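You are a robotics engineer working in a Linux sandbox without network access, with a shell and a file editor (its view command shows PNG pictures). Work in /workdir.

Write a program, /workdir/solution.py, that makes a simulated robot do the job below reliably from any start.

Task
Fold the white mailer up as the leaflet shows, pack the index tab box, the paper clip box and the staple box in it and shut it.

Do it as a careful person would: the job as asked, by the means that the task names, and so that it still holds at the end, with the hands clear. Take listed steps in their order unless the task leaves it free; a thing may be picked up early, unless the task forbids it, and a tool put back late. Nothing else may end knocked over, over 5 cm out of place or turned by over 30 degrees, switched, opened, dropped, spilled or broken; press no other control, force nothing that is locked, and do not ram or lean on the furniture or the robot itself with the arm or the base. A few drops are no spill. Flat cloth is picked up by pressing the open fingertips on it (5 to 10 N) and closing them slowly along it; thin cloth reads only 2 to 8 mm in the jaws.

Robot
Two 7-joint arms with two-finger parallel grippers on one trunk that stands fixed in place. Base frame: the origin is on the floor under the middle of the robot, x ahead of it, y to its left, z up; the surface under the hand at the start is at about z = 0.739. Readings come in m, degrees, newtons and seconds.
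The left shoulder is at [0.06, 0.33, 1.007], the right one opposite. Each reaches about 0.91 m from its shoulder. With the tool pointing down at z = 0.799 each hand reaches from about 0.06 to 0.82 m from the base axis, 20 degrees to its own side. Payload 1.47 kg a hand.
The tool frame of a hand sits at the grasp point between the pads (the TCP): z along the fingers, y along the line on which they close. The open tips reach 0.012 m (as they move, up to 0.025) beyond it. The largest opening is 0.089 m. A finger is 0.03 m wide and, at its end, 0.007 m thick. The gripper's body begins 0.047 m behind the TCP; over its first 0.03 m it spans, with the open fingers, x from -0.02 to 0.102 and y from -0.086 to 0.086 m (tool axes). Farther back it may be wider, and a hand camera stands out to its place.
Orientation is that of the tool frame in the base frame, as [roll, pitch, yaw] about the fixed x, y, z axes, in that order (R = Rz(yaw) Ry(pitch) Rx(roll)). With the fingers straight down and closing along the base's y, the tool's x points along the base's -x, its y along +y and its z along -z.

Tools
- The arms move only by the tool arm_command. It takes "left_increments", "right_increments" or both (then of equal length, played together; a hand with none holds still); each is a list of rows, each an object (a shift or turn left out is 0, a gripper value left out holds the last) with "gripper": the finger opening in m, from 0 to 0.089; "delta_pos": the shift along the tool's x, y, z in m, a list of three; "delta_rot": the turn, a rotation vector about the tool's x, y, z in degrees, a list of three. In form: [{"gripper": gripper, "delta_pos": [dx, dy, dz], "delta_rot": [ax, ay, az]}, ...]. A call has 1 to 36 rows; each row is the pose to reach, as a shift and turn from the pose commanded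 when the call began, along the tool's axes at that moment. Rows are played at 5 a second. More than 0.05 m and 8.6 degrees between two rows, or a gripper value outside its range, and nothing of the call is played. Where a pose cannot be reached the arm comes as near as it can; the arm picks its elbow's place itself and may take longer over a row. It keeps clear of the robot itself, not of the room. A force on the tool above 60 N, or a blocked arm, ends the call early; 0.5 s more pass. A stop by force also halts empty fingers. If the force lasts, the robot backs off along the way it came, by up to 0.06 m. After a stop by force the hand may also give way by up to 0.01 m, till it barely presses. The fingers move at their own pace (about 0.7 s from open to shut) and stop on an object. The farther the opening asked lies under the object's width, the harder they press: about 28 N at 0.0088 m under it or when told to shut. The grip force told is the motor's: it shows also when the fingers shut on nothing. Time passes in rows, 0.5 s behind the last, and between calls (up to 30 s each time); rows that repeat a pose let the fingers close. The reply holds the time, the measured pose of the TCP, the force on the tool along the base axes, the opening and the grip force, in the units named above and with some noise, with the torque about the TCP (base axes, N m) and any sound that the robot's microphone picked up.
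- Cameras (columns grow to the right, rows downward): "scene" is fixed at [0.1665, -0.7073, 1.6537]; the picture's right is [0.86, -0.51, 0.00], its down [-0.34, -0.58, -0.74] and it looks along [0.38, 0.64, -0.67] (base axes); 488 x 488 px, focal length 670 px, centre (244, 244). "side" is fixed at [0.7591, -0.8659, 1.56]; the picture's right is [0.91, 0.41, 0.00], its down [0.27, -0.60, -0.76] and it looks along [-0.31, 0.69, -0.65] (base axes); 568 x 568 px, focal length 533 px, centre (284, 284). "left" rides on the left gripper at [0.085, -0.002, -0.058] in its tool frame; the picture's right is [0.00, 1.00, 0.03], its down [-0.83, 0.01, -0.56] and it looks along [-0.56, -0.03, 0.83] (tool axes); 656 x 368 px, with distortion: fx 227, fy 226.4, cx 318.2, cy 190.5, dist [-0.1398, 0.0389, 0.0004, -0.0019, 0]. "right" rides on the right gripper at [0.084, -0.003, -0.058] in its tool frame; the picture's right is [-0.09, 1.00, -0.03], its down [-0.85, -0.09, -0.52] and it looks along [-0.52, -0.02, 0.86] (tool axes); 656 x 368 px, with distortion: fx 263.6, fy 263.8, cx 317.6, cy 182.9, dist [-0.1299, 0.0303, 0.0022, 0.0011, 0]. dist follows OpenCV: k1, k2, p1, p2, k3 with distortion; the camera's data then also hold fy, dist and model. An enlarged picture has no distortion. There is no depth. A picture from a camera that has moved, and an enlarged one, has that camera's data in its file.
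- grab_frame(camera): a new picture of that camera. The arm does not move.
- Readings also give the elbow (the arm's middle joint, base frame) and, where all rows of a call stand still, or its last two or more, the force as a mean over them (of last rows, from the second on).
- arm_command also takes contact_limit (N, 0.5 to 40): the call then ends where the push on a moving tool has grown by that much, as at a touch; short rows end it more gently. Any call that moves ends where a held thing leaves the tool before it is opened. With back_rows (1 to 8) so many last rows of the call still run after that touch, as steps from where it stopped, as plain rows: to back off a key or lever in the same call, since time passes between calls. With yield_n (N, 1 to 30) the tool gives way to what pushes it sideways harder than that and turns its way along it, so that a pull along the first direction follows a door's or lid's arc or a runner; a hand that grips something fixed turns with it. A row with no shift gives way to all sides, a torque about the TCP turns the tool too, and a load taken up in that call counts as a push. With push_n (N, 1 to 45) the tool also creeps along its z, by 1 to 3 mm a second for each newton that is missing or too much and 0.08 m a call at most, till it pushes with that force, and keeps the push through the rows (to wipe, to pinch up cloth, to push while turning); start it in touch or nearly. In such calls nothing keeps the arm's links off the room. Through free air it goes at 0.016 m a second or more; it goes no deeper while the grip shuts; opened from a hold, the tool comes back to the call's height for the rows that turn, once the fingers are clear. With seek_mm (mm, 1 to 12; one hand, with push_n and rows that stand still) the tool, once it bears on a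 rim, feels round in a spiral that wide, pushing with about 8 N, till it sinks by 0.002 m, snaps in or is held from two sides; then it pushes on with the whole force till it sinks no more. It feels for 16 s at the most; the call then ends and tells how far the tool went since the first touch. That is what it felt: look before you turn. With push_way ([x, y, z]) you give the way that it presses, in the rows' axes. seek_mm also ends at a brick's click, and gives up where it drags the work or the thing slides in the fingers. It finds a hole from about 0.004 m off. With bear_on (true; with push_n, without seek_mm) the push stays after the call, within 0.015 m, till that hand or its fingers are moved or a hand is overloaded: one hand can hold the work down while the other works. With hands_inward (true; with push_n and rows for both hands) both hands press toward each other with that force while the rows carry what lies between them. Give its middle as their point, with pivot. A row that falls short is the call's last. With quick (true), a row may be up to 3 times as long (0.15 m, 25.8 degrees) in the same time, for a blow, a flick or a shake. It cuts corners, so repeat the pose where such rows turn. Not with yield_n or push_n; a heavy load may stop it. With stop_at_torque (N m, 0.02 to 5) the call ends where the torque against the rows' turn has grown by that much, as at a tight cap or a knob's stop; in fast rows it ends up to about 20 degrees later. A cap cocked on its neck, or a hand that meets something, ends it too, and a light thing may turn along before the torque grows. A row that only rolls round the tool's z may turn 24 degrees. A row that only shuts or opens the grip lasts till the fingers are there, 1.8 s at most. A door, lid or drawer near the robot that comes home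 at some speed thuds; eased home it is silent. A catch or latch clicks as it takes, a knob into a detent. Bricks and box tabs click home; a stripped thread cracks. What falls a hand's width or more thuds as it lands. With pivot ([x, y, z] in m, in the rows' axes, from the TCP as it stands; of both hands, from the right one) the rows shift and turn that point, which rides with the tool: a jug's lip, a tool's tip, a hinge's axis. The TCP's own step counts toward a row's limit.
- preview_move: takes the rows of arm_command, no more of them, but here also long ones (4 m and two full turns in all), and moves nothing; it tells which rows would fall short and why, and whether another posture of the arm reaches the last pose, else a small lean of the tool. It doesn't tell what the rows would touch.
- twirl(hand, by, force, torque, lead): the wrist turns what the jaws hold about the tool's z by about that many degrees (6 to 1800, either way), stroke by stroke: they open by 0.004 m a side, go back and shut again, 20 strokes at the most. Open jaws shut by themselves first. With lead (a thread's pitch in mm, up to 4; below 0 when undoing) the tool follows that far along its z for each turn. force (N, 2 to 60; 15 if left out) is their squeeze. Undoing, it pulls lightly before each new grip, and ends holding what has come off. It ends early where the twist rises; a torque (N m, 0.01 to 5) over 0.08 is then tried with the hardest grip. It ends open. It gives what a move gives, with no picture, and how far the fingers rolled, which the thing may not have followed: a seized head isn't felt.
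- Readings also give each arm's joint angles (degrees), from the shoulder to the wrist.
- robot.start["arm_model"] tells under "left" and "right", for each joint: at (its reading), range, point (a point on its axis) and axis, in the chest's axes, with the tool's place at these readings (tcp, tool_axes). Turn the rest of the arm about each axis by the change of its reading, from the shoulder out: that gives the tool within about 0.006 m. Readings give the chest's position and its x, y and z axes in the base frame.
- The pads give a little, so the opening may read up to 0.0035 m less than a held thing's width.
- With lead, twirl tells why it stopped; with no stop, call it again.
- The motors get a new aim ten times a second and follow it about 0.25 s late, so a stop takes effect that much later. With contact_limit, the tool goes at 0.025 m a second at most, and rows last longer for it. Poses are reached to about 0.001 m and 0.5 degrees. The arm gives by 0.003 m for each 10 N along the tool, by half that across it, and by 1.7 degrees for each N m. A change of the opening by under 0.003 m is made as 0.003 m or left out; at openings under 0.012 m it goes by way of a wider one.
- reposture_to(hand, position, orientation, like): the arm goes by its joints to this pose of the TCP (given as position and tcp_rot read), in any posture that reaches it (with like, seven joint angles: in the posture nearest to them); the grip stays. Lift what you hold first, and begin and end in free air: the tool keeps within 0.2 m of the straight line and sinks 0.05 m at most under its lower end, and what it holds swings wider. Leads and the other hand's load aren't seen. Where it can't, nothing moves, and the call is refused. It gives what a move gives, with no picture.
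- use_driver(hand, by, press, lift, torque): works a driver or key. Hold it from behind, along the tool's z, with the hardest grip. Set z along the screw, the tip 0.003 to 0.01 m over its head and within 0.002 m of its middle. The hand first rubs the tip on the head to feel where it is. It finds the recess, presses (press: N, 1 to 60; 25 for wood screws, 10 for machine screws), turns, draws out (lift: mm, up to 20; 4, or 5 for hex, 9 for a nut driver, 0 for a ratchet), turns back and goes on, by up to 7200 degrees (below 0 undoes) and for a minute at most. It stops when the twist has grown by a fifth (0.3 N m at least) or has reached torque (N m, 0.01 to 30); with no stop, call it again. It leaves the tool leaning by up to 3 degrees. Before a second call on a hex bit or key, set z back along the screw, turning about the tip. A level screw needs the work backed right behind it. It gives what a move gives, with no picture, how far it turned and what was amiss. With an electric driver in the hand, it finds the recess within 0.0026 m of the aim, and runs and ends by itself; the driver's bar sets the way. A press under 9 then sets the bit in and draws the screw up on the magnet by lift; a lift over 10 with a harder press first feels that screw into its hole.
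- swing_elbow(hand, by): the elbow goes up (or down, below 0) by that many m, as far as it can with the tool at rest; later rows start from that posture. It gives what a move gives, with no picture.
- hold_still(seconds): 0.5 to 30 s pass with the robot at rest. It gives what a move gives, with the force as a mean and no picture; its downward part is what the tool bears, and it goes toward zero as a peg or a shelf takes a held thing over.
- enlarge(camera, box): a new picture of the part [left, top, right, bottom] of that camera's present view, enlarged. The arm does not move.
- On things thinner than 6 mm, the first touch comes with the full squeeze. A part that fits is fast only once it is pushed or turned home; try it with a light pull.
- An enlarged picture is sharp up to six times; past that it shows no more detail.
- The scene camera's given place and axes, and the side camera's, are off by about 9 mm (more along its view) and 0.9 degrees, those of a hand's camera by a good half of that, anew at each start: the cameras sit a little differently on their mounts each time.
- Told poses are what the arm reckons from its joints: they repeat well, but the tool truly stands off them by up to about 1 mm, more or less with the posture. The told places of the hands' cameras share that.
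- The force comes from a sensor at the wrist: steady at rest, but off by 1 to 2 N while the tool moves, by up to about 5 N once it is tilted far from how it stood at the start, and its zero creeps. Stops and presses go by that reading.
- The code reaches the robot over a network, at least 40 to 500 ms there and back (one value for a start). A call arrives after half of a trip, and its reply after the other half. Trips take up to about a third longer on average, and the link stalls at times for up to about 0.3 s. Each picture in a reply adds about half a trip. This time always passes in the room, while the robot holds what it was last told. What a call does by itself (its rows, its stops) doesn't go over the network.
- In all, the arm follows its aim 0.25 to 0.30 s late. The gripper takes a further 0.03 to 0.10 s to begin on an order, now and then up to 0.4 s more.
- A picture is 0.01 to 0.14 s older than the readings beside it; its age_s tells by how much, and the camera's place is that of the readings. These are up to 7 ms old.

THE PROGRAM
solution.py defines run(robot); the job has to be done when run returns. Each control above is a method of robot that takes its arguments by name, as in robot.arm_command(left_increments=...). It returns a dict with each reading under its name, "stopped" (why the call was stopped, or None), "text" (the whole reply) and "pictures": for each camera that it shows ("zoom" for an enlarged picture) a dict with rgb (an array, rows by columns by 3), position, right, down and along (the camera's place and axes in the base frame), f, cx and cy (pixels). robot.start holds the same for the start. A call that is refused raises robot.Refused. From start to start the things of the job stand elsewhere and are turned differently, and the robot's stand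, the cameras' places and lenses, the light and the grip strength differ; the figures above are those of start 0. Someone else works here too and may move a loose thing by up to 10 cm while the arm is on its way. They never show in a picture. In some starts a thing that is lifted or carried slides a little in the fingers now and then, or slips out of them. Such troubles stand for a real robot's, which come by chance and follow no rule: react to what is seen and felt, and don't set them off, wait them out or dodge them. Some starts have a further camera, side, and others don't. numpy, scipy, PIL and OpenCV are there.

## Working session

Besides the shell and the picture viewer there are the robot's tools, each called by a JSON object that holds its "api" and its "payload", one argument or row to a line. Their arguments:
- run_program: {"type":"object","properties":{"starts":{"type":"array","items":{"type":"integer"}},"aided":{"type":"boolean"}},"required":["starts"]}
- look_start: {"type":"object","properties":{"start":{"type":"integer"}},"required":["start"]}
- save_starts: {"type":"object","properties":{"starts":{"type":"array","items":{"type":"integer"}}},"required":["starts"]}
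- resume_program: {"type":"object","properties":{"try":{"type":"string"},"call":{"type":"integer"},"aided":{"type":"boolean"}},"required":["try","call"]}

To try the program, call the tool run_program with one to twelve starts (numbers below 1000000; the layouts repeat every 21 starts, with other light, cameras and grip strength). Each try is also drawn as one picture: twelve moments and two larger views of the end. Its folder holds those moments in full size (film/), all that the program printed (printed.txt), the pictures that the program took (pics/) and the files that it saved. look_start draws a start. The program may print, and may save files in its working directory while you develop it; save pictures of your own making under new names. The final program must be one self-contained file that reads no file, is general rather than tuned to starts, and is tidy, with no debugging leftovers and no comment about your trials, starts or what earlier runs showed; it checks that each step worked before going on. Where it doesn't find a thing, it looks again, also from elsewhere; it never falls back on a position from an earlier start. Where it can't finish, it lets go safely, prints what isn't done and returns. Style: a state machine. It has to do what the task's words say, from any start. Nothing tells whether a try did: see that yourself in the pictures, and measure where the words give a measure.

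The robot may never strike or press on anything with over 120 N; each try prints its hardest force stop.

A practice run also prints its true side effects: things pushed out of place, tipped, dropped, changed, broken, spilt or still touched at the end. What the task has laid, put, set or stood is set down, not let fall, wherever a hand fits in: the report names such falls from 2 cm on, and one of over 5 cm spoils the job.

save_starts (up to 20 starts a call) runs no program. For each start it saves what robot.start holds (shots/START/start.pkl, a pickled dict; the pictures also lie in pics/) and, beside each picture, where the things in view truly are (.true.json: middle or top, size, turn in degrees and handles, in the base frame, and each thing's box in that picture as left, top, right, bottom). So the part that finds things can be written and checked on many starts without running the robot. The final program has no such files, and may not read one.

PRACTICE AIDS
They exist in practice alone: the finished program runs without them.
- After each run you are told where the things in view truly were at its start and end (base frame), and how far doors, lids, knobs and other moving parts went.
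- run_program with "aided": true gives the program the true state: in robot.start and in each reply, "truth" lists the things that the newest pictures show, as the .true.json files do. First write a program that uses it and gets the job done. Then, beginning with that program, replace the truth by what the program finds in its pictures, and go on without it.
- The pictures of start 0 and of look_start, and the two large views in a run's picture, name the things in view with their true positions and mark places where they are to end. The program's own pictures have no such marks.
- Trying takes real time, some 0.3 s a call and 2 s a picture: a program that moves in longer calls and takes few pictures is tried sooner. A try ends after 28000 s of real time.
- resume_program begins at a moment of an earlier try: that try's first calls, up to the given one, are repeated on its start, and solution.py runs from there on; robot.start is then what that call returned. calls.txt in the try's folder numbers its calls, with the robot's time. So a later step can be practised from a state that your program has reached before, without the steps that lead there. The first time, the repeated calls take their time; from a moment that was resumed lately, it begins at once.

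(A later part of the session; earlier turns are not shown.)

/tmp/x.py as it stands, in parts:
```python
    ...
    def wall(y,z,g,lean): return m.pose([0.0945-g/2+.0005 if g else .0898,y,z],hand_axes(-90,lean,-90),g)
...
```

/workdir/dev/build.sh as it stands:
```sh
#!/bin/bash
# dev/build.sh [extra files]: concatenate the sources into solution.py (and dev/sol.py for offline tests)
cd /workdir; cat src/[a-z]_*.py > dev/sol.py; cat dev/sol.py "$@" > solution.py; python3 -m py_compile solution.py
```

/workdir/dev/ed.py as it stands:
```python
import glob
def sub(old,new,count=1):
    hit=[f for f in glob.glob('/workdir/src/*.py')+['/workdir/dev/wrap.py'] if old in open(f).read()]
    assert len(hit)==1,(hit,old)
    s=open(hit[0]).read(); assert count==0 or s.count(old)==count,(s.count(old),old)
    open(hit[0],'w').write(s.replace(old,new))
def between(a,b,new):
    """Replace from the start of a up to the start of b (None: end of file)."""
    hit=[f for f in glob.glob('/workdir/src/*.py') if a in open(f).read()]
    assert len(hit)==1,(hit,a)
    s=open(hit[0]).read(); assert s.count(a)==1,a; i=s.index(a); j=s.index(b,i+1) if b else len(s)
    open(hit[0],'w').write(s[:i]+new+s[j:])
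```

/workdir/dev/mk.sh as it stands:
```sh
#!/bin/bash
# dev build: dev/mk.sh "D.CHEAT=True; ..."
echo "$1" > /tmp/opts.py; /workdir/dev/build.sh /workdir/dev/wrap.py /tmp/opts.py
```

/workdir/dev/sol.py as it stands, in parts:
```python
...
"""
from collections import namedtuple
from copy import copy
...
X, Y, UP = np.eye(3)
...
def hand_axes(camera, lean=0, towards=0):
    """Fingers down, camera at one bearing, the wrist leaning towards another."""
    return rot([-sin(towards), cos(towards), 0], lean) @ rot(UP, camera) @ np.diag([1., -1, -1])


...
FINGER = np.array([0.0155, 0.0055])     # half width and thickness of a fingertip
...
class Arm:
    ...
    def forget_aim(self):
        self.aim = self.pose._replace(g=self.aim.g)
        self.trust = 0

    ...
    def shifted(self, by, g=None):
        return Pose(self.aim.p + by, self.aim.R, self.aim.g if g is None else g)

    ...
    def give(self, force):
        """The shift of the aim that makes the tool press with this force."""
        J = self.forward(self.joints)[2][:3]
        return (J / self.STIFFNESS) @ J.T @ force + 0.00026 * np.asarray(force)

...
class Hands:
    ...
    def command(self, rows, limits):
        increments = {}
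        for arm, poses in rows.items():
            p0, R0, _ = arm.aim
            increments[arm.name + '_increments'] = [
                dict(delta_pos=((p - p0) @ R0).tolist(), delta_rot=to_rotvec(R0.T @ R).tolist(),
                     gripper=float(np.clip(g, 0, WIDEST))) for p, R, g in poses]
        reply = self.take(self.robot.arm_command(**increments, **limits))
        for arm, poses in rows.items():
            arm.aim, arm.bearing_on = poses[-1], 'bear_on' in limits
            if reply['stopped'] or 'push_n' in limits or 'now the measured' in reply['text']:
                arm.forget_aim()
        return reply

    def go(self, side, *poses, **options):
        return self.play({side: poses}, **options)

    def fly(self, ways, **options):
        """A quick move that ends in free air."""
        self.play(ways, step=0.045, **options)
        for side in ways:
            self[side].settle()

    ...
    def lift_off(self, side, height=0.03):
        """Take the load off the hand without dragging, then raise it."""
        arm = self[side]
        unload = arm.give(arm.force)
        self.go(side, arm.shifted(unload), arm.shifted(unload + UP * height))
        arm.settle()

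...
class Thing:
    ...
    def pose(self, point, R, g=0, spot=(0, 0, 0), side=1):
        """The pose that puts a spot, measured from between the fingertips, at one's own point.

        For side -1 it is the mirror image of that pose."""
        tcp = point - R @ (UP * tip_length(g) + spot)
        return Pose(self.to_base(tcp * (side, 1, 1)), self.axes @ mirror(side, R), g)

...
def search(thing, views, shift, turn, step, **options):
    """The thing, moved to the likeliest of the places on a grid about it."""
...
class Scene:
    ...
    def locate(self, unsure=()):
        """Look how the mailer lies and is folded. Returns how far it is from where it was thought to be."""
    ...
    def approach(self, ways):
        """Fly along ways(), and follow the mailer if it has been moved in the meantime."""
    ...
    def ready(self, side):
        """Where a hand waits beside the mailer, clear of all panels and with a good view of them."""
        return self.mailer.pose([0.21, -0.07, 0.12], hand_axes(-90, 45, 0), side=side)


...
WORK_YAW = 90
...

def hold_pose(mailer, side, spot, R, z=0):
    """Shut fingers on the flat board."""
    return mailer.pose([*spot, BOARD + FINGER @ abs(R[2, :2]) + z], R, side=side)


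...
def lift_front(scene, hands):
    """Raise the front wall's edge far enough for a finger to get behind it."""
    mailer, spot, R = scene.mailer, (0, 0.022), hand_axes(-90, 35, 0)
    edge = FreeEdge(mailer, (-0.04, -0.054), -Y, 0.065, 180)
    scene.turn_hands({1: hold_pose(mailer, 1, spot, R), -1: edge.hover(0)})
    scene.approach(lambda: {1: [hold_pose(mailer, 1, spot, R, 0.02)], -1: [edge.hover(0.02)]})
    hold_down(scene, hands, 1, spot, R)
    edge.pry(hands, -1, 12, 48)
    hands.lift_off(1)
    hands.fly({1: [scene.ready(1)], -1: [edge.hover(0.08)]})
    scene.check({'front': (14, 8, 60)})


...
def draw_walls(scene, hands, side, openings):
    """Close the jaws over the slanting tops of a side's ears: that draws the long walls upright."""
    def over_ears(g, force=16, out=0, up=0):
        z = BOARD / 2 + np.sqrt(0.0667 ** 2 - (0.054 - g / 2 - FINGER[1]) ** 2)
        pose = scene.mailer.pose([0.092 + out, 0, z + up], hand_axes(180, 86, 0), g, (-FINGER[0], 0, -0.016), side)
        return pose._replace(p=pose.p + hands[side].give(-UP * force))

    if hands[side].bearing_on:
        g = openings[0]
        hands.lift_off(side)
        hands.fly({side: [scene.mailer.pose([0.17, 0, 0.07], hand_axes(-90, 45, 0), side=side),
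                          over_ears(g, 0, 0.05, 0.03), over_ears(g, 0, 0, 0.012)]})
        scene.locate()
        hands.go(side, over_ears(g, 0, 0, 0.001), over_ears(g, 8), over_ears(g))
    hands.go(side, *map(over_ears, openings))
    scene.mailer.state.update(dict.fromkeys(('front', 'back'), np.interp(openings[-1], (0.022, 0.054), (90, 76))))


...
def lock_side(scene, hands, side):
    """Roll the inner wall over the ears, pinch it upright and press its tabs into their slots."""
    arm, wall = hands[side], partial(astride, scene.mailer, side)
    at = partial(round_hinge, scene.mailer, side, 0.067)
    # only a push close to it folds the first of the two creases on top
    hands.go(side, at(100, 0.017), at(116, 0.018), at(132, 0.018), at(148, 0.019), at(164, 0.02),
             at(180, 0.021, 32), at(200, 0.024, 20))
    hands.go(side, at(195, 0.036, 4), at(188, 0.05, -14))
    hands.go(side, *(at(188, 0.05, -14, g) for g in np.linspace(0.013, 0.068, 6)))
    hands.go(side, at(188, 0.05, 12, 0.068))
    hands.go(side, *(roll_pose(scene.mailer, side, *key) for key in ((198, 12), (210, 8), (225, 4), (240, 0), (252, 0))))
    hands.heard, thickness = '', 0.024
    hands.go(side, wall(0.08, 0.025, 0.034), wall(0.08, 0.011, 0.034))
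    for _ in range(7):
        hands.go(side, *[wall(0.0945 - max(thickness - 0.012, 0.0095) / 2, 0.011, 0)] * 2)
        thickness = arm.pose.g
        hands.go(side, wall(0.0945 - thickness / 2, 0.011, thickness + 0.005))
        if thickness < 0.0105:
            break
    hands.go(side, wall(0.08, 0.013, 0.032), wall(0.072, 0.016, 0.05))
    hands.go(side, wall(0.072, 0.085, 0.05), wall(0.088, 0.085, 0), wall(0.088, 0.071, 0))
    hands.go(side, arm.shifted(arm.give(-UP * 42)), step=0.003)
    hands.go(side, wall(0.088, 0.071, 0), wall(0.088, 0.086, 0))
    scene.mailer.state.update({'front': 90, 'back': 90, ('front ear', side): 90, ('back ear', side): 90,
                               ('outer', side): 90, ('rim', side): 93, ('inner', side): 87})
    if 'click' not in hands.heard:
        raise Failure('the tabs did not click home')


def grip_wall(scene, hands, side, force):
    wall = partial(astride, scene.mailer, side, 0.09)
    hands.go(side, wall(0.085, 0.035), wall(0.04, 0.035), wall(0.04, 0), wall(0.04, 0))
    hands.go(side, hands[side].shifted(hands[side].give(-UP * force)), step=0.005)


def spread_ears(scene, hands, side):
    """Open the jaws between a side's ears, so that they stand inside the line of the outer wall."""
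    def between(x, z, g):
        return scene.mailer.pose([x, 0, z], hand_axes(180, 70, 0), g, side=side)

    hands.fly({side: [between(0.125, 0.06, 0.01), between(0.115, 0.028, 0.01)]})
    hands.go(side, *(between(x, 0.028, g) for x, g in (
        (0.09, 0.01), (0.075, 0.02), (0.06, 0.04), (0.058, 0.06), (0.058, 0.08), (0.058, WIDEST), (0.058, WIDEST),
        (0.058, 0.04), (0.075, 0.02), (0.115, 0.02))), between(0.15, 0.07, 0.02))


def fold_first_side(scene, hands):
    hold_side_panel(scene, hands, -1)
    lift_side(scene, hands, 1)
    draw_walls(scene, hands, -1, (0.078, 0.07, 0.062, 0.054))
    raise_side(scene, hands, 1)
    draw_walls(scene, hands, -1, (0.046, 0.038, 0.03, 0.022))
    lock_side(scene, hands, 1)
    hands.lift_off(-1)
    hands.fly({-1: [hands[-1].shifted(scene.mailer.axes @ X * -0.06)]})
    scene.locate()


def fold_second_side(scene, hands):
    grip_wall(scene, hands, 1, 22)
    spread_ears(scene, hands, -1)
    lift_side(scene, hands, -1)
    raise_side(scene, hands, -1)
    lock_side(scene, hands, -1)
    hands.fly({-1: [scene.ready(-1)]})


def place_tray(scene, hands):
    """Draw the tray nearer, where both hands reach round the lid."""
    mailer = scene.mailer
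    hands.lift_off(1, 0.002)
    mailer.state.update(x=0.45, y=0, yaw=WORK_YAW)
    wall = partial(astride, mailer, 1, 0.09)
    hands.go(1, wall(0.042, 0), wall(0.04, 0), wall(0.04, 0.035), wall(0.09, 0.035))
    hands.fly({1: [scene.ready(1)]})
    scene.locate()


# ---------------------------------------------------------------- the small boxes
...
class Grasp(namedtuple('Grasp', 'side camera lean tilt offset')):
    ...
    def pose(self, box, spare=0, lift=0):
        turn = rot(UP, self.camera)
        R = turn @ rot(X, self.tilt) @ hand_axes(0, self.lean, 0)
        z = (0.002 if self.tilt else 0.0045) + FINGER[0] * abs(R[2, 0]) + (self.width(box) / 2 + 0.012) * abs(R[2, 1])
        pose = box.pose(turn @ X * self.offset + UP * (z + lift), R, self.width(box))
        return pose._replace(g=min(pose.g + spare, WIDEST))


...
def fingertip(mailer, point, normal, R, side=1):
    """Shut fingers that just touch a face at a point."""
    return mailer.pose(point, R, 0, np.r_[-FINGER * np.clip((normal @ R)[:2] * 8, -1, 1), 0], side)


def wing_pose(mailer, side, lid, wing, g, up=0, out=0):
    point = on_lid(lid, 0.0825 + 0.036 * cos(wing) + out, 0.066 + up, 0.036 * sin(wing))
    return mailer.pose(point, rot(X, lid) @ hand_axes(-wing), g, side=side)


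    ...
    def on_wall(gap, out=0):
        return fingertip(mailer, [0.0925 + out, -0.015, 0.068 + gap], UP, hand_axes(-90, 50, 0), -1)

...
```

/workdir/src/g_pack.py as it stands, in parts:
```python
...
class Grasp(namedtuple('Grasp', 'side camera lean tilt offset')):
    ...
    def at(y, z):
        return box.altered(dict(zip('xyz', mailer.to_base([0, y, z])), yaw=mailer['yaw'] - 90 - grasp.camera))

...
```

View /workdir/runs/075_start9/a_side.png

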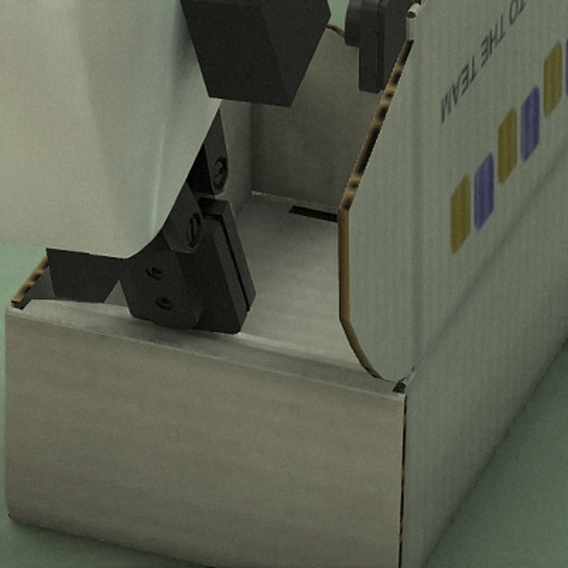

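```bash
cd /workdir
PYTHONPATH=dev python3 - <<'EOF'
from ed import *
sub("(0.046, 0.038, 0.03, 0.022))","(0.047, 0.04, 0.033, 0.027))")
sub("(0.022, 0.054), (90, 76)","(0.027, 0.054), (87, 76)")
between('    hands.go(side, at(195, 0.036, 4)',"    hands.go(side, *(roll_pose",'''    hands.go(side, at(198, 0.036, 0), at(192, 0.05, -24))
    hands.go(side, *(at(192, 0.05, -24, g) for g in np.linspace(0.013, 0.073, 6)))
    hands.go(side, at(192, 0.05, 12, 0.073))
''')
EOF
dev/mk.sh "D.CHEAT=True; D.ONCE=True; D.RESUME=('068_start9','lock the first side')"; cat src/g_pack.py src/h_lid.py
```

```text
# ---------------------------------------------------------------- the small boxes

CARRY = 0.035                           # how far a box is lifted on its way over the desk
GRIP = -0.002                           # the opening less the width of a held box
PACK_LEAN = 6                           # keeps the wrist off the open lid
CAMERA_BLOCK = ((0.02, -0.025, -0.13), (0.125, 0.025, -0.04))


class Grasp(namedtuple('Grasp', 'side camera lean tilt offset')):
    """A way to take a box: the camera's bearing from its length, the wrist's lean towards the
    camera and its tilt across, and the fingers' offset towards the camera."""

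    def width(self, box):
        return box.size[0 if self.camera % 180 else 1]

    def pose(self, box, spare=0, lift=0):
        turn = rot(UP, self.camera)
        R = turn @ rot(X, self.tilt) @ hand_axes(0, self.lean, 0)
        z = (0.002 if self.tilt else 0.0045) + FINGER[0] * abs(R[2, 0]) + (self.width(box) / 2 + 0.012) * abs(R[2, 1])
        pose = box.pose(turn @ X * self.offset + UP * (z + lift), R, self.width(box))
        return pose._replace(g=min(pose.g + spare, WIDEST))


PACKING_GRASPS = [Grasp(side, camera, PACK_LEAN, 0, 0.012) for side, camera in product(SIDES, (0, 180))]
ALL_GRASPS = [Grasp(side, camera, lean, tilt, offset * np.sign(lean)) for side, camera, lean, tilt, offset in product(
    SIDES, (0, 90, 180, 270), (20, 10, 0, -10, -20, -30, -40, -50, -56), (0, -8, 8), (-0.008, 0.012))]


def best_grasp(scene, hands, box, grasps):
    """The easiest of these grasps that is within reach and clear of the other things, or None."""
    others = [scene.mailer] + [other for other in scene.boxes.values() if other.name != box.name]
    points = np.concatenate([thing.edges()[0] for thing in others])
    points = points[points[:, 2] > scene.mailer['z'] + 0.005]
    costs = {}
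    for grasp in grasps:
        arm, pose = hands[grasp.side], grasp.pose(box, 0.022)
        if not arm.reaches(pose) or grasp.width(box) > 0.076:
            continue
        local = (points - pose.p) @ pose.R
        if not any(((local > low) & (local < high)).all(axis=1).any() for low, high in [*hand_blocks(pose.g), CAMERA_BLOCK]):
            stretch, roll = arm.strain(pose)
            room = scene.plan.read(scene.margin, pose.p + np.array([X * 0.11, Y * 0.08, Y * -0.08]) @ pose.R.T).min()
            costs[grasp] = (abs(grasp.lean) / 30 + abs(grasp.tilt) / 4 + grasp.camera % 180 / 120 + roll / 150
                            + 5 * abs(stretch - 0.3) + 15 * abs(grasp.offset) + 30 * max(0, 0.04 - room))
    return min(costs, key=costs.get, default=None)


def work_zone(scene):
    """For each cell of the plan, its distance from the room that the mailer and the hands need."""
    mailer = scene.mailer
    if mailer['back'] > 45:
        return scene.plan.distance_to([mailer.to_base([(x, y, 0) for x, y in product((-0.2, 0.2), (-0.1, 0.3))])])
    way = way_to_work_place(scene)
    level_hand = way[-1].to_base([(x, y, 0) for x, y in product((-0.33, 0), (-0.05, 0.05))])
    return scene.plan.distance_to([level_hand] + [blank.outline() for blank in way])


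def parking_place(scene, hands, box, grasp):
    """The box on the nearest free patch of desk from where it can be packed later."""
    plan, arm = scene.plan, hands[grasp.side]
    apart = plan.distance_to(other.outline() for other in scene.boxes.values() if other.name != box.name)
    radius = norm(box.size[:2]) / 2
    lack = (np.maximum(radius + 0.048 - work_zone(scene), 0) + np.maximum(radius + 0.055 - apart, 0)
            + np.maximum(radius + 0.03 - scene.margin, 0) * 2)[::2, ::2].ravel()
    places = plan.points[::2, ::2].reshape(-1, 3)
    for place in places[np.argsort(norm(places - box.origin) + 30 * lack)]:
        turn = bearing(place - arm.shoulder) - bearing(box.origin - arm.shoulder)
        parked = box.altered(dict(zip('xyz', place), yaw=box['yaw'] + turn))
        out = min(norm((place - hands[side].shoulder)[:2]) for side in SIDES)
        if 0.3 < out < 0.65 and arm.reaches(grasp.pose(parked)):
            return parked
    raise Failure('there is no room to put the %s aside' % box.name)


def rest(side):
    return Pose(np.array([0.38, side * 0.42, 1.0]), hand_axes(0), 0)


def round_tray(scene, side, point, pose):
    """A pose at the tray's front corner, if the way to or from a point beside the tray calls for it."""
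    x, y, _ = scene.mailer.to_own(point)
    if scene.mailer['back'] < 45 or y < -0.15:
        return []
    return [pose._replace(p=np.r_[scene.mailer.to_base([np.sign(x) * 0.27, -0.16, 0])[:2], pose.p[2]])]


def hover_over(scene, hands, name, grasps):
    """Bring a hand over a box, looking again till the box keeps its place. Returns the grasp."""
    grasp = None
    for _ in range(5):
        box = scene.boxes[name]
        last, grasp = grasp, grasp and best_grasp(scene, hands, box, [grasp]) or best_grasp(scene, hands, box, grasps)
        if not grasp:
            return None
        if grasp != last:
            scene.rise()
            hands.fly({-grasp.side: [rest(-grasp.side)]})
            hands.unwind(grasp.side, hands[grasp.side].drawn_in(grasp.pose(box, 0.022, scene.headroom() - box['z'])))
        hands.fly({grasp.side: [grasp.pose(box, 0.022, 0.05)]})
        if scene.locate_box(name, hands.look(grasp.side)):
            found = scene.boxes[name]
            found.state['yaw'] = box['yaw'] + wrap(2 * (found['yaw'] - box['yaw'])) / 2
            if norm(found.to_base(X / 20) - box.to_base(X / 20)) < 0.008:
                return grasp
        else:
            scene.rise()
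            grasp = None
            if not any(scene.locate_box(name, views) for views in scene.look_round()):
                break
    raise Failure('the %s was not found' % name)


def pick_up(scene, hands, name, grasp):
    """Take a box. The jaws close in small steps, for a firm grip would crush it."""
    arm, box = hands[grasp.side], scene.boxes[name]
    hands.fly({grasp.side: [grasp.pose(box, 0.022, 0.022)]})
    if hands.go(grasp.side, grasp.pose(box, 0.022), step=0.005, contact_limit=6):
        raise Failure('a finger met something on its way down')
    for spare in np.arange(0.0015, -0.006, -0.001):
        touched = arm.squeeze > 0.6
        hands.go(grasp.side, *(grasp.pose(box, spare + more) for more in (0.006, 0, 0)))
        if touched:
            break
    if arm.squeeze < 1.5:
        raise Failure('the fingers missed the %s' % name)
    box.state['scale'] *= (arm.aim.g - GRIP) / grasp.width(box)
    hands.go(grasp.side, grasp.pose(box, GRIP, CARRY), step=0.015, carrying=True)


def set_down(hands, box, grasp):
    """Lower the box till it bears on what is under it, and open the fingers."""
    arm = hands[grasp.side]
    hands.go(grasp.side, grasp.pose(box, GRIP, 0.007), step=0.015, carrying=True)
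    hands.go(grasp.side, grasp.pose(box, GRIP, -0.005), step=0.0015, carrying=True, contact_limit=3)
    hands.go(grasp.side, arm.shifted(0, grasp.width(box) + 0.01))


def park(scene, hands, name):
    grasp = hover_over(scene, hands, name, ALL_GRASPS)
    if not grasp:
        raise Failure('the %s is out of reach' % name)
    parked = parking_place(scene, hands, scene.boxes[name], grasp)
    pick_up(scene, hands, name, grasp)
    hands.go(grasp.side, grasp.pose(parked, GRIP, CARRY), carrying=True)
    set_down(hands, parked, grasp)
    scene.boxes[name] = parked
    hands.fly({grasp.side: [grasp.pose(parked, 0.01, 0.06)]})
    if not scene.locate_box(name, hands.look(grasp.side)):
        raise Failure('the %s is not where it was put' % name)


def make_room(scene, hands):
    """Move the boxes that lie where the blank or the hands have to go, or too far off to be packed."""
    for _ in range(6):
        zone = work_zone(scene)
        in_the_way = [box for box in scene.boxes.values() if scene.plan.read(zone, box.outline()).min() < 0.025
                      or not best_grasp(scene, hands, box, PACKING_GRASPS)]
        if not in_the_way:
            return scene.rise()
        park(scene, hands, max(in_the_way, key=lambda box: bool(best_grasp(scene, hands, box, ALL_GRASPS))).name)
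    raise Failure('a box stays in the way')


def pack(scene, hands, name):
    """Stack a box in the middle of the tray, with its length from front to back."""
    mailer = scene.mailer
    grasp = hover_over(scene, hands, name, PACKING_GRASPS)
    if not grasp:
        park(scene, hands, name)
        grasp = hover_over(scene, hands, name, PACKING_GRASPS)
    if not grasp:
        raise Failure('the %s cannot be taken from above' % name)
    box, side = scene.boxes[name], grasp.side
    floor = BOARD + sum(other['height'] * other['scale'] for other in scene.packed)
    back = min(0.05 - box.size[0] / 2, 0.006)          # the tuck flap needs a gap at the front

    def at(y, z):
        return box.altered(dict(zip('xyz', mailer.to_base([0, y, z])), yaw=mailer['yaw'] - 90 - grasp.camera))

    pick_up(scene, hands, name, grasp)
    before_tray = grasp.pose(at(-0.13, CARRY), GRIP)
    hands.go(side, *round_tray(scene, side, box.origin, before_tray), before_tray,
             *(grasp.pose(at(y, 0.078), GRIP) for y in (-0.12, -0.03)), carrying=True)
    scene.locate()
    held = at(-0.03, 0.078)
    seen = held.altered({})
    fit(seen, scene.views[SIDES.index(side):][:1], dict(x=0.004, y=0.004), (16, 8, 3), behind=mailer)
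    grasp = grasp._replace(offset=grasp.offset + mailer.to_own(seen.origin)[1] + 0.03)
    hands.go(side, grasp.pose(at(-0.001, 0.074), GRIP), step=0.01, carrying=True)
    if hands.go(side, grasp.pose(at(0, 0.055), GRIP), grasp.pose(at(back, floor + 0.007), GRIP),
                step=0.005, carrying=True, contact_limit=8):
        raise Failure('the %s caught on the tray' % name)
    placed = at(back, floor)
    set_down(hands, placed, grasp)
    hands.fly({side: [grasp.pose(at(y, z), 0.01) for y, z in ((back, floor + 0.02), (-0.005, 0.075), (-0.02, 0.11))]})
    scene.locate()
    scene.boxes[name] = placed
    if not scene.locate_box(name, scene.views):
        raise Failure('the %s is not seen in the tray' % name)
    scene.packed.append(scene.boxes[name])
    hands.fly({side: [grasp.pose(at(-0.1, 0.16), 0.01)]})


# ---------------------------------------------------------------- the lid

def on_lid(lid, x, along, under=0):
    """A point by the lid, which leans forward by this angle."""
    return (0, 0.055, 0.067) + rot(X, lid) @ (x, -under, along)


def on_tuck(lid, tuck, x, along, over=0):
    return on_lid(lid, x, 0.1038 + along * cos(tuck) + over * sin(tuck), along * sin(tuck) - over * cos(tuck))


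def fingertip(mailer, point, normal, R, side=1):
    """Shut fingers that just touch a face at a point."""
    return mailer.pose(point, R, 0, np.r_[-FINGER * np.clip((normal @ R)[:2] * 8, -1, 1), 0], side)


def wing_pose(mailer, side, lid, wing, g, up=0, out=0):
    point = on_lid(lid, 0.0825 + 0.036 * cos(wing) + out, 0.066 + up, 0.036 * sin(wing))
    return mailer.pose(point, rot(X, lid) @ hand_axes(-wing), g, side=side)


def saddle(mailer, lid, tuck, on=0.055, out=0.042, gap=0, x=0.01):
    """Open jaws astride the tuck flap's crease: one fingertip on the lid, the other on the flap."""
    a, b = on_lid(lid, x, on, -BOARD / 2), on_tuck(lid, tuck, x, out, BOARD / 2)
    R = rot(X, bearing(((b - a)[2], (a - b)[1])) - 90) @ hand_axes(0)
    return mailer.pose((a + b) / 2 - R[:, 2] * gap, R, min(norm(b - a), WIDEST))


def fold_wings(scene, hands):
    """Pinch both wings, turn them in and lead them into the tray with the lid half shut."""
    mailer = scene.mailer

    def both(*keys):
        return {side: [wing_pose(mailer, side, *key) for key in keys] for side in SIDES}

    scene.turn_hands({side: mailer.pose([0.2, -0.08, 0], hand_axes(-90), side=side) for side in SIDES})
    scene.approach(lambda: {side: [scene.ready(side)] for side in SIDES})
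    lid = mailer['lid'] + mailer['back'] - 90
    hands.fly({side: [mailer.pose([0.15, -0.03, 0.19], hand_axes(-60), 0.04, side=side),
                      wing_pose(mailer, side, lid, 0, 0.04, 0.045)] for side in SIDES})
    hands.play(both((lid, 0, 0.04, 0.02), (lid, 0, 0.04), (lid, 0, 0), (lid, 0, 0)))
    hands.play(both(*((lid, wing, 0) for wing in np.linspace(8, 97, 12))))
    hands.play(both(*((angle, 97, 0) for angle in np.linspace(lid, 43, 8))))
    mailer.state.update({'lid': 42, ('wing', 1): 90, ('wing', -1): 90})


def tuck_in(scene, hands):
    """Fold the tuck flap and lead it in behind the front wall. One hand is on the lid throughout."""
    mailer, lid = scene.mailer, 42

    def off_wing(side):
        hands.go(side, *(wing_pose(mailer, side, lid, 92, *key)
                         for key in ((0,), (0.016,), (0.016, 0.035), (0.016, 0.04, 0.08))))

    def pinch(tuck, g, x=0.058):
        return mailer.pose(on_tuck(lid, tuck, x, 0.034), rot(X, lid + tuck) @ hand_axes(180, 90, 0), g, side=-1)

    def on_wall(gap, out=0):
        return fingertip(mailer, [0.0925 + out, -0.015, 0.068 + gap], UP, hand_axes(-90, 50, 0), -1)

    off_wing(-1)
    hands.fly({-1: [pinch(0, 0.05, 0.16), pinch(0, 0.05, 0.1)]})
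    scene.locate()
    hands.go(-1, pinch(0, 0.05), pinch(0, 0), pinch(0, 0))
    off_wing(1)
    hands.fly({1: [mailer.pose([0.17, -0.02, 0.18], hand_axes(-45)), saddle(mailer, lid, 0, 0.055, 0.036, 0.04, 0.08),
                   saddle(mailer, lid, 0, 0.055, 0.036, 0.015)]})
    hands.go(1, saddle(mailer, lid, 0, 0.055, 0.036))
    angles = np.linspace(8, 80, 11)
    hands.play({1: [saddle(mailer, lid, tuck - 8, 0.055, 0.036) for tuck in angles], -1: [pinch(tuck, 0) for tuck in angles]})
    hands.go(1, saddle(mailer, lid, 80))
    hands.go(-1, pinch(80, 0.014))
    hands.go(-1, pinch(80, 0.014, 0.1))
    hands.fly({-1: [on_wall(0.03, 0.03)._replace(g=0.014), on_wall(0.012, 0.004)]})
    mailer.state['tuck'] = 78
    scene.locate()
    hands.go(-1, on_wall(0.002))
    hands.go(-1, hands[-1].shifted(hands[-1].give(-UP * 20) - UP * 0.002), step=0.005)
    hands.go(1, *(saddle(mailer, *key) for key in ((44, 88), (46, 96), (48, 104), (50, 111))))
    mailer.state.update(lid=50, tuck=110)
    scene.locate()
    hands.go(1, *(saddle(mailer, *key) for key in (
        (54, 112, 0.057), (58, 112, 0.059, 0.04), (62, 111, 0.06, 0.037), (67, 107, 0.06, 0.032))))
    hands.go(1, saddle(mailer, 67, 95, 0.058, 0.032), saddle(mailer, 67, 95, 0.058, 0.032, 0.04))
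    mailer.state.update(lid=62, tuck=100)
    scene.locate()


def press_lid(scene, hands):
    mailer = scene.mailer

    def finger(lid, gap, x=0):
        return fingertip(mailer, on_lid(lid, x, 0.085, -BOARD / 2 - gap), rot(X, lid) @ Y, hand_axes(0))

    hands.fly({1: [finger(60, gap) for gap in (0.03, 0.025, 0.02)]})
    hands.go(1, *(finger(lid, -0.002) for lid in range(60, 91, 5)))
    hands.go(1, finger(90, -0.009), step=0.002)
    hands.go(1, finger(90, 0), finger(90, 0.05, 0.05))
    hands.lift_off(-1)
    hands.fly({side: [scene.ready(side)] for side in SIDES})
    mailer.state.update(tuck=90)
    scene.check({'lid': (90, 87, 100)})
```

{"api": "resume_program", "payload": {
  "try": "068_start9",
  "call": 183,
  "aided": true
}}

```text
start 9: the program ran to its end; ended at 380 s after 43 calls; force stops 0; side effects: starter box left front ear is still touched; starter box left back ear is still touched; picture: runs/076_start9/film.png
truly, at the start (base frame, m): white mailer middle [0.578, -0.143, 0.743], turned 47.0 degrees; index tab box middle [0.784, -0.352, 0.749], turned -36.0 degrees; white mailer inside top [0.575, -0.141, 0.744], turned 47.0 degrees; paper clip box middle [0.814, -0.194, 0.75], turned 1.0 degrees; staple box middle [0.688, 0.257, 0.749], turned 69.0 degrees; white mailer right lid wing middle [0.525, 0.051, 0.743], turned to 0.0 degrees (shut 90.0, open 0.0); white mailer tuck flap middle [0.394, 0.03, 0.743], turned to -0.0 degrees (shut 90.0, open 0.0); white mailer lid middle [0.453, -0.026, 0.743], turned to -0.0 degrees (shut 90.0, open 0.0); white mailer left wall top middle [0.467, -0.261, 0.743], turned to 0.0 degrees (shut 90.0, open 0.0); white mailer left outer wall middle [0.492, -0.235, 0.743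], turned to -0.0 degrees (shut 90.0, open 0.0); white mailer right back ear middle [0.594, -0.002, 0.743], turned to 0.0 degrees (shut 90.0, open 0.0); white mailer left inner wall middle [0.443, -0.287, 0.743], turned to 0.0 degrees (shut 90.0, open 0.0); white mailer left back ear middle [0.438, -0.168, 0.743], turned to 0.0 degrees (shut 90.0, open 0.0); white mailer back wall middle [0.515, -0.084, 0.743], turned to -0.0 degrees (shut 90.0, open 0.0); white mailer left front ear middle [0.562, -0.285, 0.743], turned to -0.0 degrees (shut 90.0, open 0.0); white mailer left lid wing middle [0.38, -0.103, 0.743], turned to 0.0 degrees (shut 90.0, open 0.0)
truly, at the end (base frame, m): white mailer middle [0.578, -0.03, 0.743], turned 87.0 degrees; index tab box middle [0.784, -0.352, 0.749], turned -36.0 degrees; white mailer inside top [0.574, -0.03, 0.744], turned 87.0 degrees; paper clip box middle [0.691, -0.44, 0.75], turned -19.0 degrees; staple box middle [0.688, 0.257, 0.749], turned 69.0 degrees; white mailer right inner wall middle [0.584, 0.072, 0.813], turned to 50.2 degrees (shut 90.0, open 0.0); white mailer left front ear middle [0.602, -0.123, 0.773], turned to 86.5 degrees (shut 90.0, open 0.0); white mailer left back ear middle [0.542, -0.117, 0.774], turned to 93.5 degrees (shut 90.0, open 0.0); white mailer right lid wing middle [0.532, 0.079, 0.86], turned to 1.4 degrees (shut 90.0, open 0.0); white mailer left lid wing middle [0.519, -0.133, 0.86], turned to 0.0 degrees (shut 90.0, open 0.0); white mailer right wall top middle [0.586, 0.102, 0.797], turned to 54.5 degrees (shut 90.0, open 0.0); white mailer left outer wall middle [0.57, -0.156, 0.743], turned to 0.5 degrees (shut 90.0, open 0.0); white mailer right front ear middle [0.612, 0.058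, 0.773], turned to 89.2 degrees (shut 90.0, open 0.0); white mailer right outer wall middle [0.584, 0.083, 0.768], turned to 51.2 degrees (shut 90.0, open 0.0); white mailer right back ear middle [0.553, 0.061, 0.774], turned to 89.3 degrees (shut 90.0, open 0.0); white mailer left wall top middle [0.568, -0.192, 0.743], turned to 0.4 degrees (shut 90.0, open 0.0)
truly, parts that move: white mailer right lid wing turns from 90 (shut) to 0 (open) degrees: 0 at the start, 0 to 1.4 on the way, 1.4 at the end; white mailer tuck flap turns from 90 (shut) to 0 (open) degrees: -0 at the start, -0 to -0 on the way, -0 at the end; white mailer lid turns from 90 (shut) to 0 (open) degrees: -0 at the start, -0 to 2.5 on the way, 2.5 at the end; white mailer left wall top turns from 90 (shut) to 0 (open) degrees: 0 at the start, 0 to 0.4 on the way, 0.4 at the end; white mailer left outer wall turns from 90 (shut) to 0 (open) degrees: -0 at the start, -0.1 to 0.8 on the way, 0.5 at the end; white mailer right back ear turns from 90 (shut) to 0 (open) degrees: 0 at the start, 0 to 90.1 on the way, 89.3 at the end; white mailer left inner wall turns from 90 (shut) to 0 (open) degrees: 0 at the start, 0 to 0 on the way, -0 at the end; white mailer left back ear turns from 90 (shut) to 0 (open) degrees: 0 at the start, 0 to 94.7 on the way, 93.5 at the end
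```

```bash
cd /workdir && cut -c1-170 runs/076_start9/log.txt | sed -n '/#213/,$p' | grep -v -E "feel_desk| pry"
```

```text
#213 t=357 lock_side L(69.6 -15.3 63.1) F(2 3 8)  | i+=26 r+=96 o+=90
#214 t=359 lock_side L(44.5 -14.9 57.4) F(-1 -1 2)  | i+=32 r+=81 front=91 o+=82
#215 t=361 lock_side L(76.9 -14.6 72.4) F(-2 0 2) o74.1/1  | i+=34 r+=79
#216 t=364 lock_side L(79.7 -14.4 49.4) F(-0 -0 2) o73.6/1  | i+=31 r+=81
#217 t=366 lock_side L(81.5 -15.4 23.6) F(1 -0 6) o25.5/2  | i+=60 r+=99 o+=90
#218 t=367 lock_side L(79.1 -11.2 10.7) F(-1 1 2) o34.5/1  |
#219 t=368 lock_side L(85.2 -11.8 11.1) F(-3 0 2) o19.6/20  | be-=93 i+=92 r+=78
#220 t=369 lock_side L(84.4 -11.8 10.2) F(-0 -0 0) o23.9  | i+=96 r+=75
#221 t=370 lock_side L(89.4 -11.7 10.4) F(0 1 2) o9.7/21  | i+=110 r+=70
#222 t=372 lock_side L(89.6 -11.4 10.4) F(-0 -0 -0) o14.5  |
#223 t=373 lock_side L(71.6 -11.9 15.1) F(-0 -0 0) o49.7  |
#224 t=376 lock_side L(89.0 -12.8 71.7) F(1 -1 2)  | i+=65 r+=66 o+=86
#225 t=378 lock_side L(86.6 -12.2 67.9) F(0 1 34)  | i+=45 r+=86
#226 t=380 lock_side L(88.1 -12.1 85.8) F(-0 0 0)  | i+=50 r+=54 o+=51
!! FAILURE lock the first side : the tabs did not click home
== time 380 real 120 cpu 4
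```

```bash
cd /workdir && PYTHONPATH=dev python3 - <<'EOF'
from ed import *
between('    hands.go(side, wall(0.08, 0.013, 0.032)',"    hands.go(side, arm.shifted(arm.give(-UP * 42))",'''    hands.go(side, wall(0.088, 0.013, 0.032), wall(0.082, 0.016, 0.05))
    hands.go(side, wall(0.082, 0.083, 0.05))
    hands.go(side, *[wall(0.088, 0.083, 0)] * 3, wall(0.088, 0.072, 0))
''')
EOF
dev/mk.sh "D.CHEAT=True; D.ONCE=True; D.RESUME=('068_start9','lock the first side')"
```

```text
(no output)
```

{"api": "resume_program", "payload": {
  "try": "068_start9",
  "call": 183,
  "aided": true
}}

```text
start 9: the program ran to its end; ended at 471 s after 102 calls; force stops 0; side effects: starter box right side is still touched; starter box right inner is still touched; starter box left inner is still touched; picture: runs/077_start9/film.png
truly, at the start (base frame, m): white mailer middle [0.578, -0.143, 0.743], turned 47.0 degrees; index tab box middle [0.784, -0.352, 0.749], turned -36.0 degrees; white mailer inside top [0.575, -0.141, 0.744], turned 47.0 degrees; paper clip box middle [0.814, -0.194, 0.75], turned 1.0 degrees; staple box middle [0.688, 0.257, 0.749], turned 69.0 degrees; white mailer right lid wing middle [0.525, 0.051, 0.743], turned to 0.0 degrees (shut 90.0, open 0.0); white mailer tuck flap middle [0.394, 0.03, 0.743], turned to -0.0 degrees (shut 90.0, open 0.0); white mailer lid middle [0.453, -0.026, 0.743], turned to -0.0 degrees (shut 90.0, open 0.0); white mailer left wall top middle [0.467, -0.261, 0.743], turned to 0.0 degrees (shut 90.0, open 0.0); white mailer left outer wall middle [0.492, -0.235, 0.743], turned to -0.0 degrees (shut 90.0, open 0.0); white mailer right back ear middle [0.594, -0.002, 0.743], turned to 0.0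 degrees (shut 90.0, open 0.0); white mailer left inner wall middle [0.443, -0.287, 0.743], turned to 0.0 degrees (shut 90.0, open 0.0); white mailer left back ear middle [0.438, -0.168, 0.743], turned to 0.0 degrees (shut 90.0, open 0.0); white mailer back wall middle [0.515, -0.084, 0.743], turned to -0.0 degrees (shut 90.0, open 0.0); white mailer left front ear middle [0.562, -0.285, 0.743], turned to -0.0 degrees (shut 90.0, open 0.0); white mailer left lid wing middle [0.38, -0.103, 0.743], turned to 0.0 degrees (shut 90.0, open 0.0)
truly, at the end (base frame, m): white mailer middle [0.577, -0.029, 0.743], turned 87.0 degrees; index tab box middle [0.784, -0.352, 0.749], turned -36.0 degrees; white mailer inside top [0.573, -0.029, 0.744], turned 87.0 degrees; staple box middle [0.688, 0.257, 0.749], turned 69.0 degrees; white mailer right wall top middle [0.582, 0.061, 0.807], turned to 94.8 degrees (shut 90.0, open 0.0); white mailer right outer wall middle [0.582, 0.064, 0.775], turned to 89.6 degrees (shut 90.0, open 0.0); white mailer right inner wall middle [0.582, 0.057, 0.775], turned to 85.6 degrees (shut 90.0, open 0.0); white mailer right front ear middle [0.613, 0.059, 0.775], turned to 89.5 degrees (shut 90.0, open 0.0); white mailer left inner wall middle [0.57, -0.142, 0.807], turned to 55.3 degrees (shut 90.0, open 0.0); white mailer right back ear middle [0.551, 0.062, 0.775], turned to 89.5 degrees (shut 90.0, open 0.0); white mailer left wall top middle [0.568, -0.171, 0.789], turned to 56.2 degrees (shut 90.0, open 0.0); white mailer left front ear middle [0.603, -0.12, 0.775], turned to 92.6 degrees (shut 90.0, open 0.0); white mailer left lid wing middle [0.515, -0.132, 0.86], turned to 0.0 degrees (shut 90.0, open 0.0); white mailer left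 outer wall middle [0.57, -0.147, 0.764], turned to 41.2 degrees (shut 90.0, open 0.0); white mailer left back ear middle [0.54, -0.115, 0.775], turned to 94.7 degrees (shut 90.0, open 0.0); white mailer right lid wing middle [0.528, 0.08, 0.86], turned to 1.4 degrees (shut 90.0, open 0.0)
truly, parts that move: white mailer right lid wing turns from 90 (shut) to 0 (open) degrees: 0 at the start, 0 to 1.4 on the way, 1.4 at the end; white mailer tuck flap turns from 90 (shut) to 0 (open) degrees: -0 at the start, -0 to -0 on the way, -0 at the end; white mailer lid turns from 90 (shut) to 0 (open) degrees: -0 at the start, -0 to 2.5 on the way, 2.5 at the end; white mailer left wall top turns from 90 (shut) to 0 (open) degrees: 0 at the start, 0 to 98.5 on the way, 56.2 at the end; white mailer left outer wall turns from 90 (shut) to 0 (open) degrees: -0 at the start, -0.1 to 90.2 on the way, 41.2 at the end; white mailer right back ear turns from 90 (shut) to 0 (open) degrees: 0 at the start, 0 to 90.1 on the way, 89.5 at the end; white mailer left inner wall turns from 90 (shut) to 0 (open) degrees: 0 at the start, 0 to 93.8 on the way, 55.3 at the end; white mailer left back ear turns from 90 (shut) to 0 (open) degrees: 0 at the start, 0 to 95.4 on the way, 94.7 at the end
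```

```bash
cd /workdir && cut -c1-170 runs/077_start9/log.txt | sed -n '/#213/,$p' | grep -v -E "feel_desk| pry"
```

```text
#213 t=354 draw_walls R(-76.6 -0.5 69.4) F(-2 -2 9) o25.3  | i+=24
#214 t=357 lock_side L(68.4 -15.6 63.5) F(0 0 7)  | i+=27 r+=92 o+=90
#215 t=359 lock_side L(43.8 -13.9 57.2) F(-0 -0 1)  | i+=31 r+=82 front=90 o+=82
#216 t=361 lock_side L(76.4 -13.2 72.8) F(-2 -0 2) o74.1/1  | i+=36 r+=78 o+=80
#217 t=364 lock_side L(79.5 -14.3 49.9) F(-1 1 2) o73.6  | i+=33 r+=80
#218 t=366 lock_side L(82.4 -17.0 26.1) F(0 -1 5) o25.5/1  | i+=59 r+=99 o+=90
#219 t=367 lock_side L(79.9 -12.2 11.8) F(-1 1 2) o34.5  |
#220 t=368 lock_side L(85.6 -12.4 11.8) F(-3 1 2) o20.5/20  | i+=90 r+=79
#221 t=369 lock_side L(83.8 -12.2 11.4) F(-1 -0 -0) o26.0/1  | i+=83 r+=81
#222 t=371 lock_side L(88.3 -12.9 11.7) F(-3 0 1) o14.7/20  | i+=104 r+=71
#223 t=372 lock_side L(87.5 -12.2 11.7) F(-0 0 0) o20.0  | i+=101 r+=79
#224 t=373 lock_side L(90.9 -13.2 11.8) F(2 -1 1) o9.7/21 heard: click, click |
#225 t=374 lock_side L(89.4 -12.4 11.4) F(-0 -0 0) o14.5  |
#226 t=376 lock_side L(82.6 -12.1 16.2) F(-0 0 0) o49.7  |
#227 t=377 lock_side L(82.0 -12.3 83.4) F(-1 -0 0) o49.7  |
#228 t=379 lock_side L(87.1 -12.0 72.4) F(-0 -0 0)  |
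#229 t=381 lock_side L(87.4 -11.3 67.7) F(-1 3 29)  | i+=86 r+=94
#230 t=383 lock_side L(88.5 -12.0 85.5) F(-0 0 -0)  |
#231 t=384 lift_off R(-78.0 0.0 97.7) F(-1 -1 -1) o26.5  | fe-=85 be-=90
#232 t=385 fold_first_side R(-137.1 0.6 98.7) F(-1 -0 -1) o26.5  |
  look4 0.79 err(0.5 -0.1 -0.5) back=90/76 be+=78/90
== lock the other side call 234 t=385
#235 t=389 grip_wall L(89.9 -12.7 39.7) F(-1 -0 0) o9.7/21  |
#236 t=391 grip_wall L(90.1 -12.3 39.0) F(0 2 20) o9.7/21  |
#237 t=392 spread_ears R(-114.8 0.0 28.8) F(-0 -0 -1) o10.3  | x=576
#238 t=396 spread_ears R(-149.8 0.3 69.6) F(-1 -0 -1) o20.0  | fe-=92 be-=95
#239 t=400 approach R(-209.1 -26.2 21.6) F(-0 -0 1) o60.0  | front=88 back=88
  look5 0.75 err(0.6 0.9 -0.0) lid=7/2 r+=102/94
  look6 0.78 err(0.5 0.2 -0.6) lid=7/2 r+=103/94 fe-=88/92
  check i-=20 err(0.5 0.2 -0.6) lid=7/2 fe-=88/92
#257 t=423 raise_side R(-270.2 -13.8 30.8) F(-0 -0 0)  |
#258 t=429 raise_side R(-94.8 -14.4 91.2) F(-1 -0 -0)  | x=578 r-=6 i-=24 o-=87
  look7 0.77 err(-0.3 -0.1 -0.6) r+=104/94 w+=9/1 w-=-4/0
  check o-=85 err(-0.3 -0.1 -0.6) w+=9/1 w-=-4/0
#261 t=434 lock_side R(-69.1 -15.2 62.4) F(-0 0 6)  | r-=91 i-=29 o-=90
#262 t=436 lock_side R(-51.7 -15.6 56.8) F(-2 -1 3) right SHORT: row 6 (row 6: the arm would meet the other arm; short by 0.011 m and 10.0 degrees) | y=-28 r-=81 i-=34 o-
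#263 t=438 lock_side R(-82.9 -14.3 66.4) F(4 0 3) o74.3/3  | r-=75 i-=39 o-=80 fe-=88 be-=88
#264 t=440 lock_side R(-83.2 -14.3 43.1) F(3 -1 2) o74.3/2  |
#265 t=441 lock_side R(-82.8 -15.7 17.5) F(-0 0 6) o26.0/2  | r-=98 i-=62 o-=90 fe-=90 be-=90
#266 t=443 lock_side R(-78.4 -12.4 5.2) F(0 -1 2) o34.5/1  | i-=59
#267 t=444 lock_side R(-82.6 -12.7 4.8) F(3 -0 3) o26.5/20  | r-=90 i-=75
#268 t=446 lock_side R(-80.1 -12.3 4.9) F(-1 0 3) o32.0/2  | r-=92 i-=67
#269 t=448 lock_side R(-83.7 -12.2 4.6) F(0 0 4) o24.4/17  | r-=85 i-=82
#270 t=449 lock_side R(-80.7 -12.4 4.9) F(-1 1 4) o29.9/1  | r-=87 i-=74
#271 t=451 lock_side R(-84.5 -12.3 4.4) F(-0 1 5) o22.3/17  | r-=81 i-=87
#272 t=452 lock_side R(-81.5 -12.2 4.8) F(-1 1 4) o28.1  | r-=83 i-=80
#273 t=453 lock_side R(-85.0 -12.2 4.1) F(-0 2 6) o21.6/20  | r-=79 i-=90
#274 t=455 lock_side R(-82.4 -12.2 4.5) F(-2 1 4) o27.1/2  | r-=83 i-=81
#275 t=456 lock_side R(-85.6 -12.3 4.3) F(1 -1 3) o20.7/20  | r-=78 i-=92
#276 t=458 lock_side R(-82.9 -12.1 4.4) F(-2 1 4) o26.5/2  | r-=80 i-=85
#277 t=459 lock_side R(-85.7 -12.3 4.1) F(2 -1 4) o20.7/18  | r-=78 i-=93
#278 t=460 lock_side R(-82.7 -12.4 4.4) F(-1 -0 3) o26.0/1  | r-=80 i-=85
#279 t=462 lock_side R(-86.1 -11.9 4.0) F(2 -1 4) o20.0/21  | r-=77 i-=94
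#280 t=463 lock_side R(-83.4 -12.1 4.4) F(-2 1 4) o25.5/1  | r-=81 i-=85
#281 t=464 lock_side R(-80.5 -12.1 9.0) F(0 0 1) o50.4  | r-=78 i-=73 o-=88
#282 t=466 lock_side R(-93.6 -12.2 74.9) F(0 -0 0) o49.9  | r-=55 i-=54 o-=58 fe-=88 be-=88
#283 t=467 lock_side R(-97.4 -12.7 66.9) F(-2 3 8)  | r-=62 i-=61 o-=39
#284 t=470 lock_side R(-96.4 -12.9 65.8) F(-8 9 43)  | fe-=95 be-=95
#285 t=471 lock_side R(-99.7 -12.2 77.5) F(0 -0 0)  | r-=56 i-=55 o-=41 fe-=93
!! FAILURE lock the other side : the tabs did not click home
== time 471 real 300 cpu 9
```

```bash
cd /workdir
PYTHONPATH=dev python3 - <<'EOF'
from ed import *
sub("""'push_n' in limits or 'now the measured' in reply['text']:""","""'push_n' in limits or re.search('now the measured|out of reach', reply['text']):""")
sub("from collections import namedtuple","import re\nfrom collections import namedtuple")
between('def grip_wall(','def spread_ears(','''def on_wall(mailer, side, gap, out=0):
    return fingertip(mailer, [0.091 + out, -0.015, 0.0685 + gap], UP, hand_axes(-90, 50, 0), side)


def hold_wall(scene, hands, side, force):
    """Pin the tray down by the top of a finished side wall."""
    arm = hands[side]
    hands.go(side, on_wall(scene.mailer, side, 0.012), on_wall(scene.mailer, side, 0.002))
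    hands.go(side, arm.shifted(arm.give(-UP * force) - UP * 0.002), step=0.005)


''')
between('def fingertip(','def wing_pose(','')
sub('''def hold_pose(''','''def fingertip(mailer, point, normal, R, side=1):
    """Shut fingers that just touch a face at a point."""
    return mailer.pose(point, R, 0, np.r_[-FINGER * np.clip((normal @ R)[:2] * 8, -1, 1), 0], side)


def hold_pose(''')
sub("    grip_wall(scene, hands, 1, 22)\n","    hold_wall(scene, hands, 1, 32)\n")
between('def place_tray(',None,'''def place_tray(scene, hands):
    """Draw the tray nearer by a side wall, to where both hands reach round the lid."""
    mailer = scene.mailer
    wall = partial(astride, mailer, 1, 0.09)
    scene.approach(lambda: {1: [wall(0.09, 0.035)], -1: [scene.ready(-1)]})
    hands.go(1, wall(0.04, 0.035), wall(0.04, 0.035), wall(0.04, 0), wall(0.04, 0))
    mailer.state.update(x=0.45, y=0, yaw=WORK_YAW)
    hands.go(1, wall(0.042, 0), wall(0.04, 0), wall(0.04, 0.035), wall(0.09, 0.035))
    hands.fly({1: [scene.ready(1)]})
    scene.locate()
''')
sub('''    hands.fly({-1: [scene.ready(-1)]})


def place_tray''','''    hands.lift_off(1)


def place_tray''')
between("    hands.go(side, wall(0.08, 0.025, 0.034)","    hands.go(side, wall(0.088, 0.013",'''    hands.go(side, wall(0.08, 0.025, 0.034), wall(0.08, 0.009, 0.034))
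    for _ in range(10):
        hands.go(side, *[wall(0.0945 - max(thickness - 0.014, 0.0095) / 2, 0.009, 0)] * 2)
        thickness = arm.pose.g
        hands.go(side, wall(0.0945 - thickness / 2, 0.009, thickness + 0.004))
        if thickness < 0.0105:
            break
''')
EOF
dev/mk.sh "D.CHEAT=True; D.ONCE=True; D.RESUME=('077_start9','lock the other side')"
```

```text
(no output)
```

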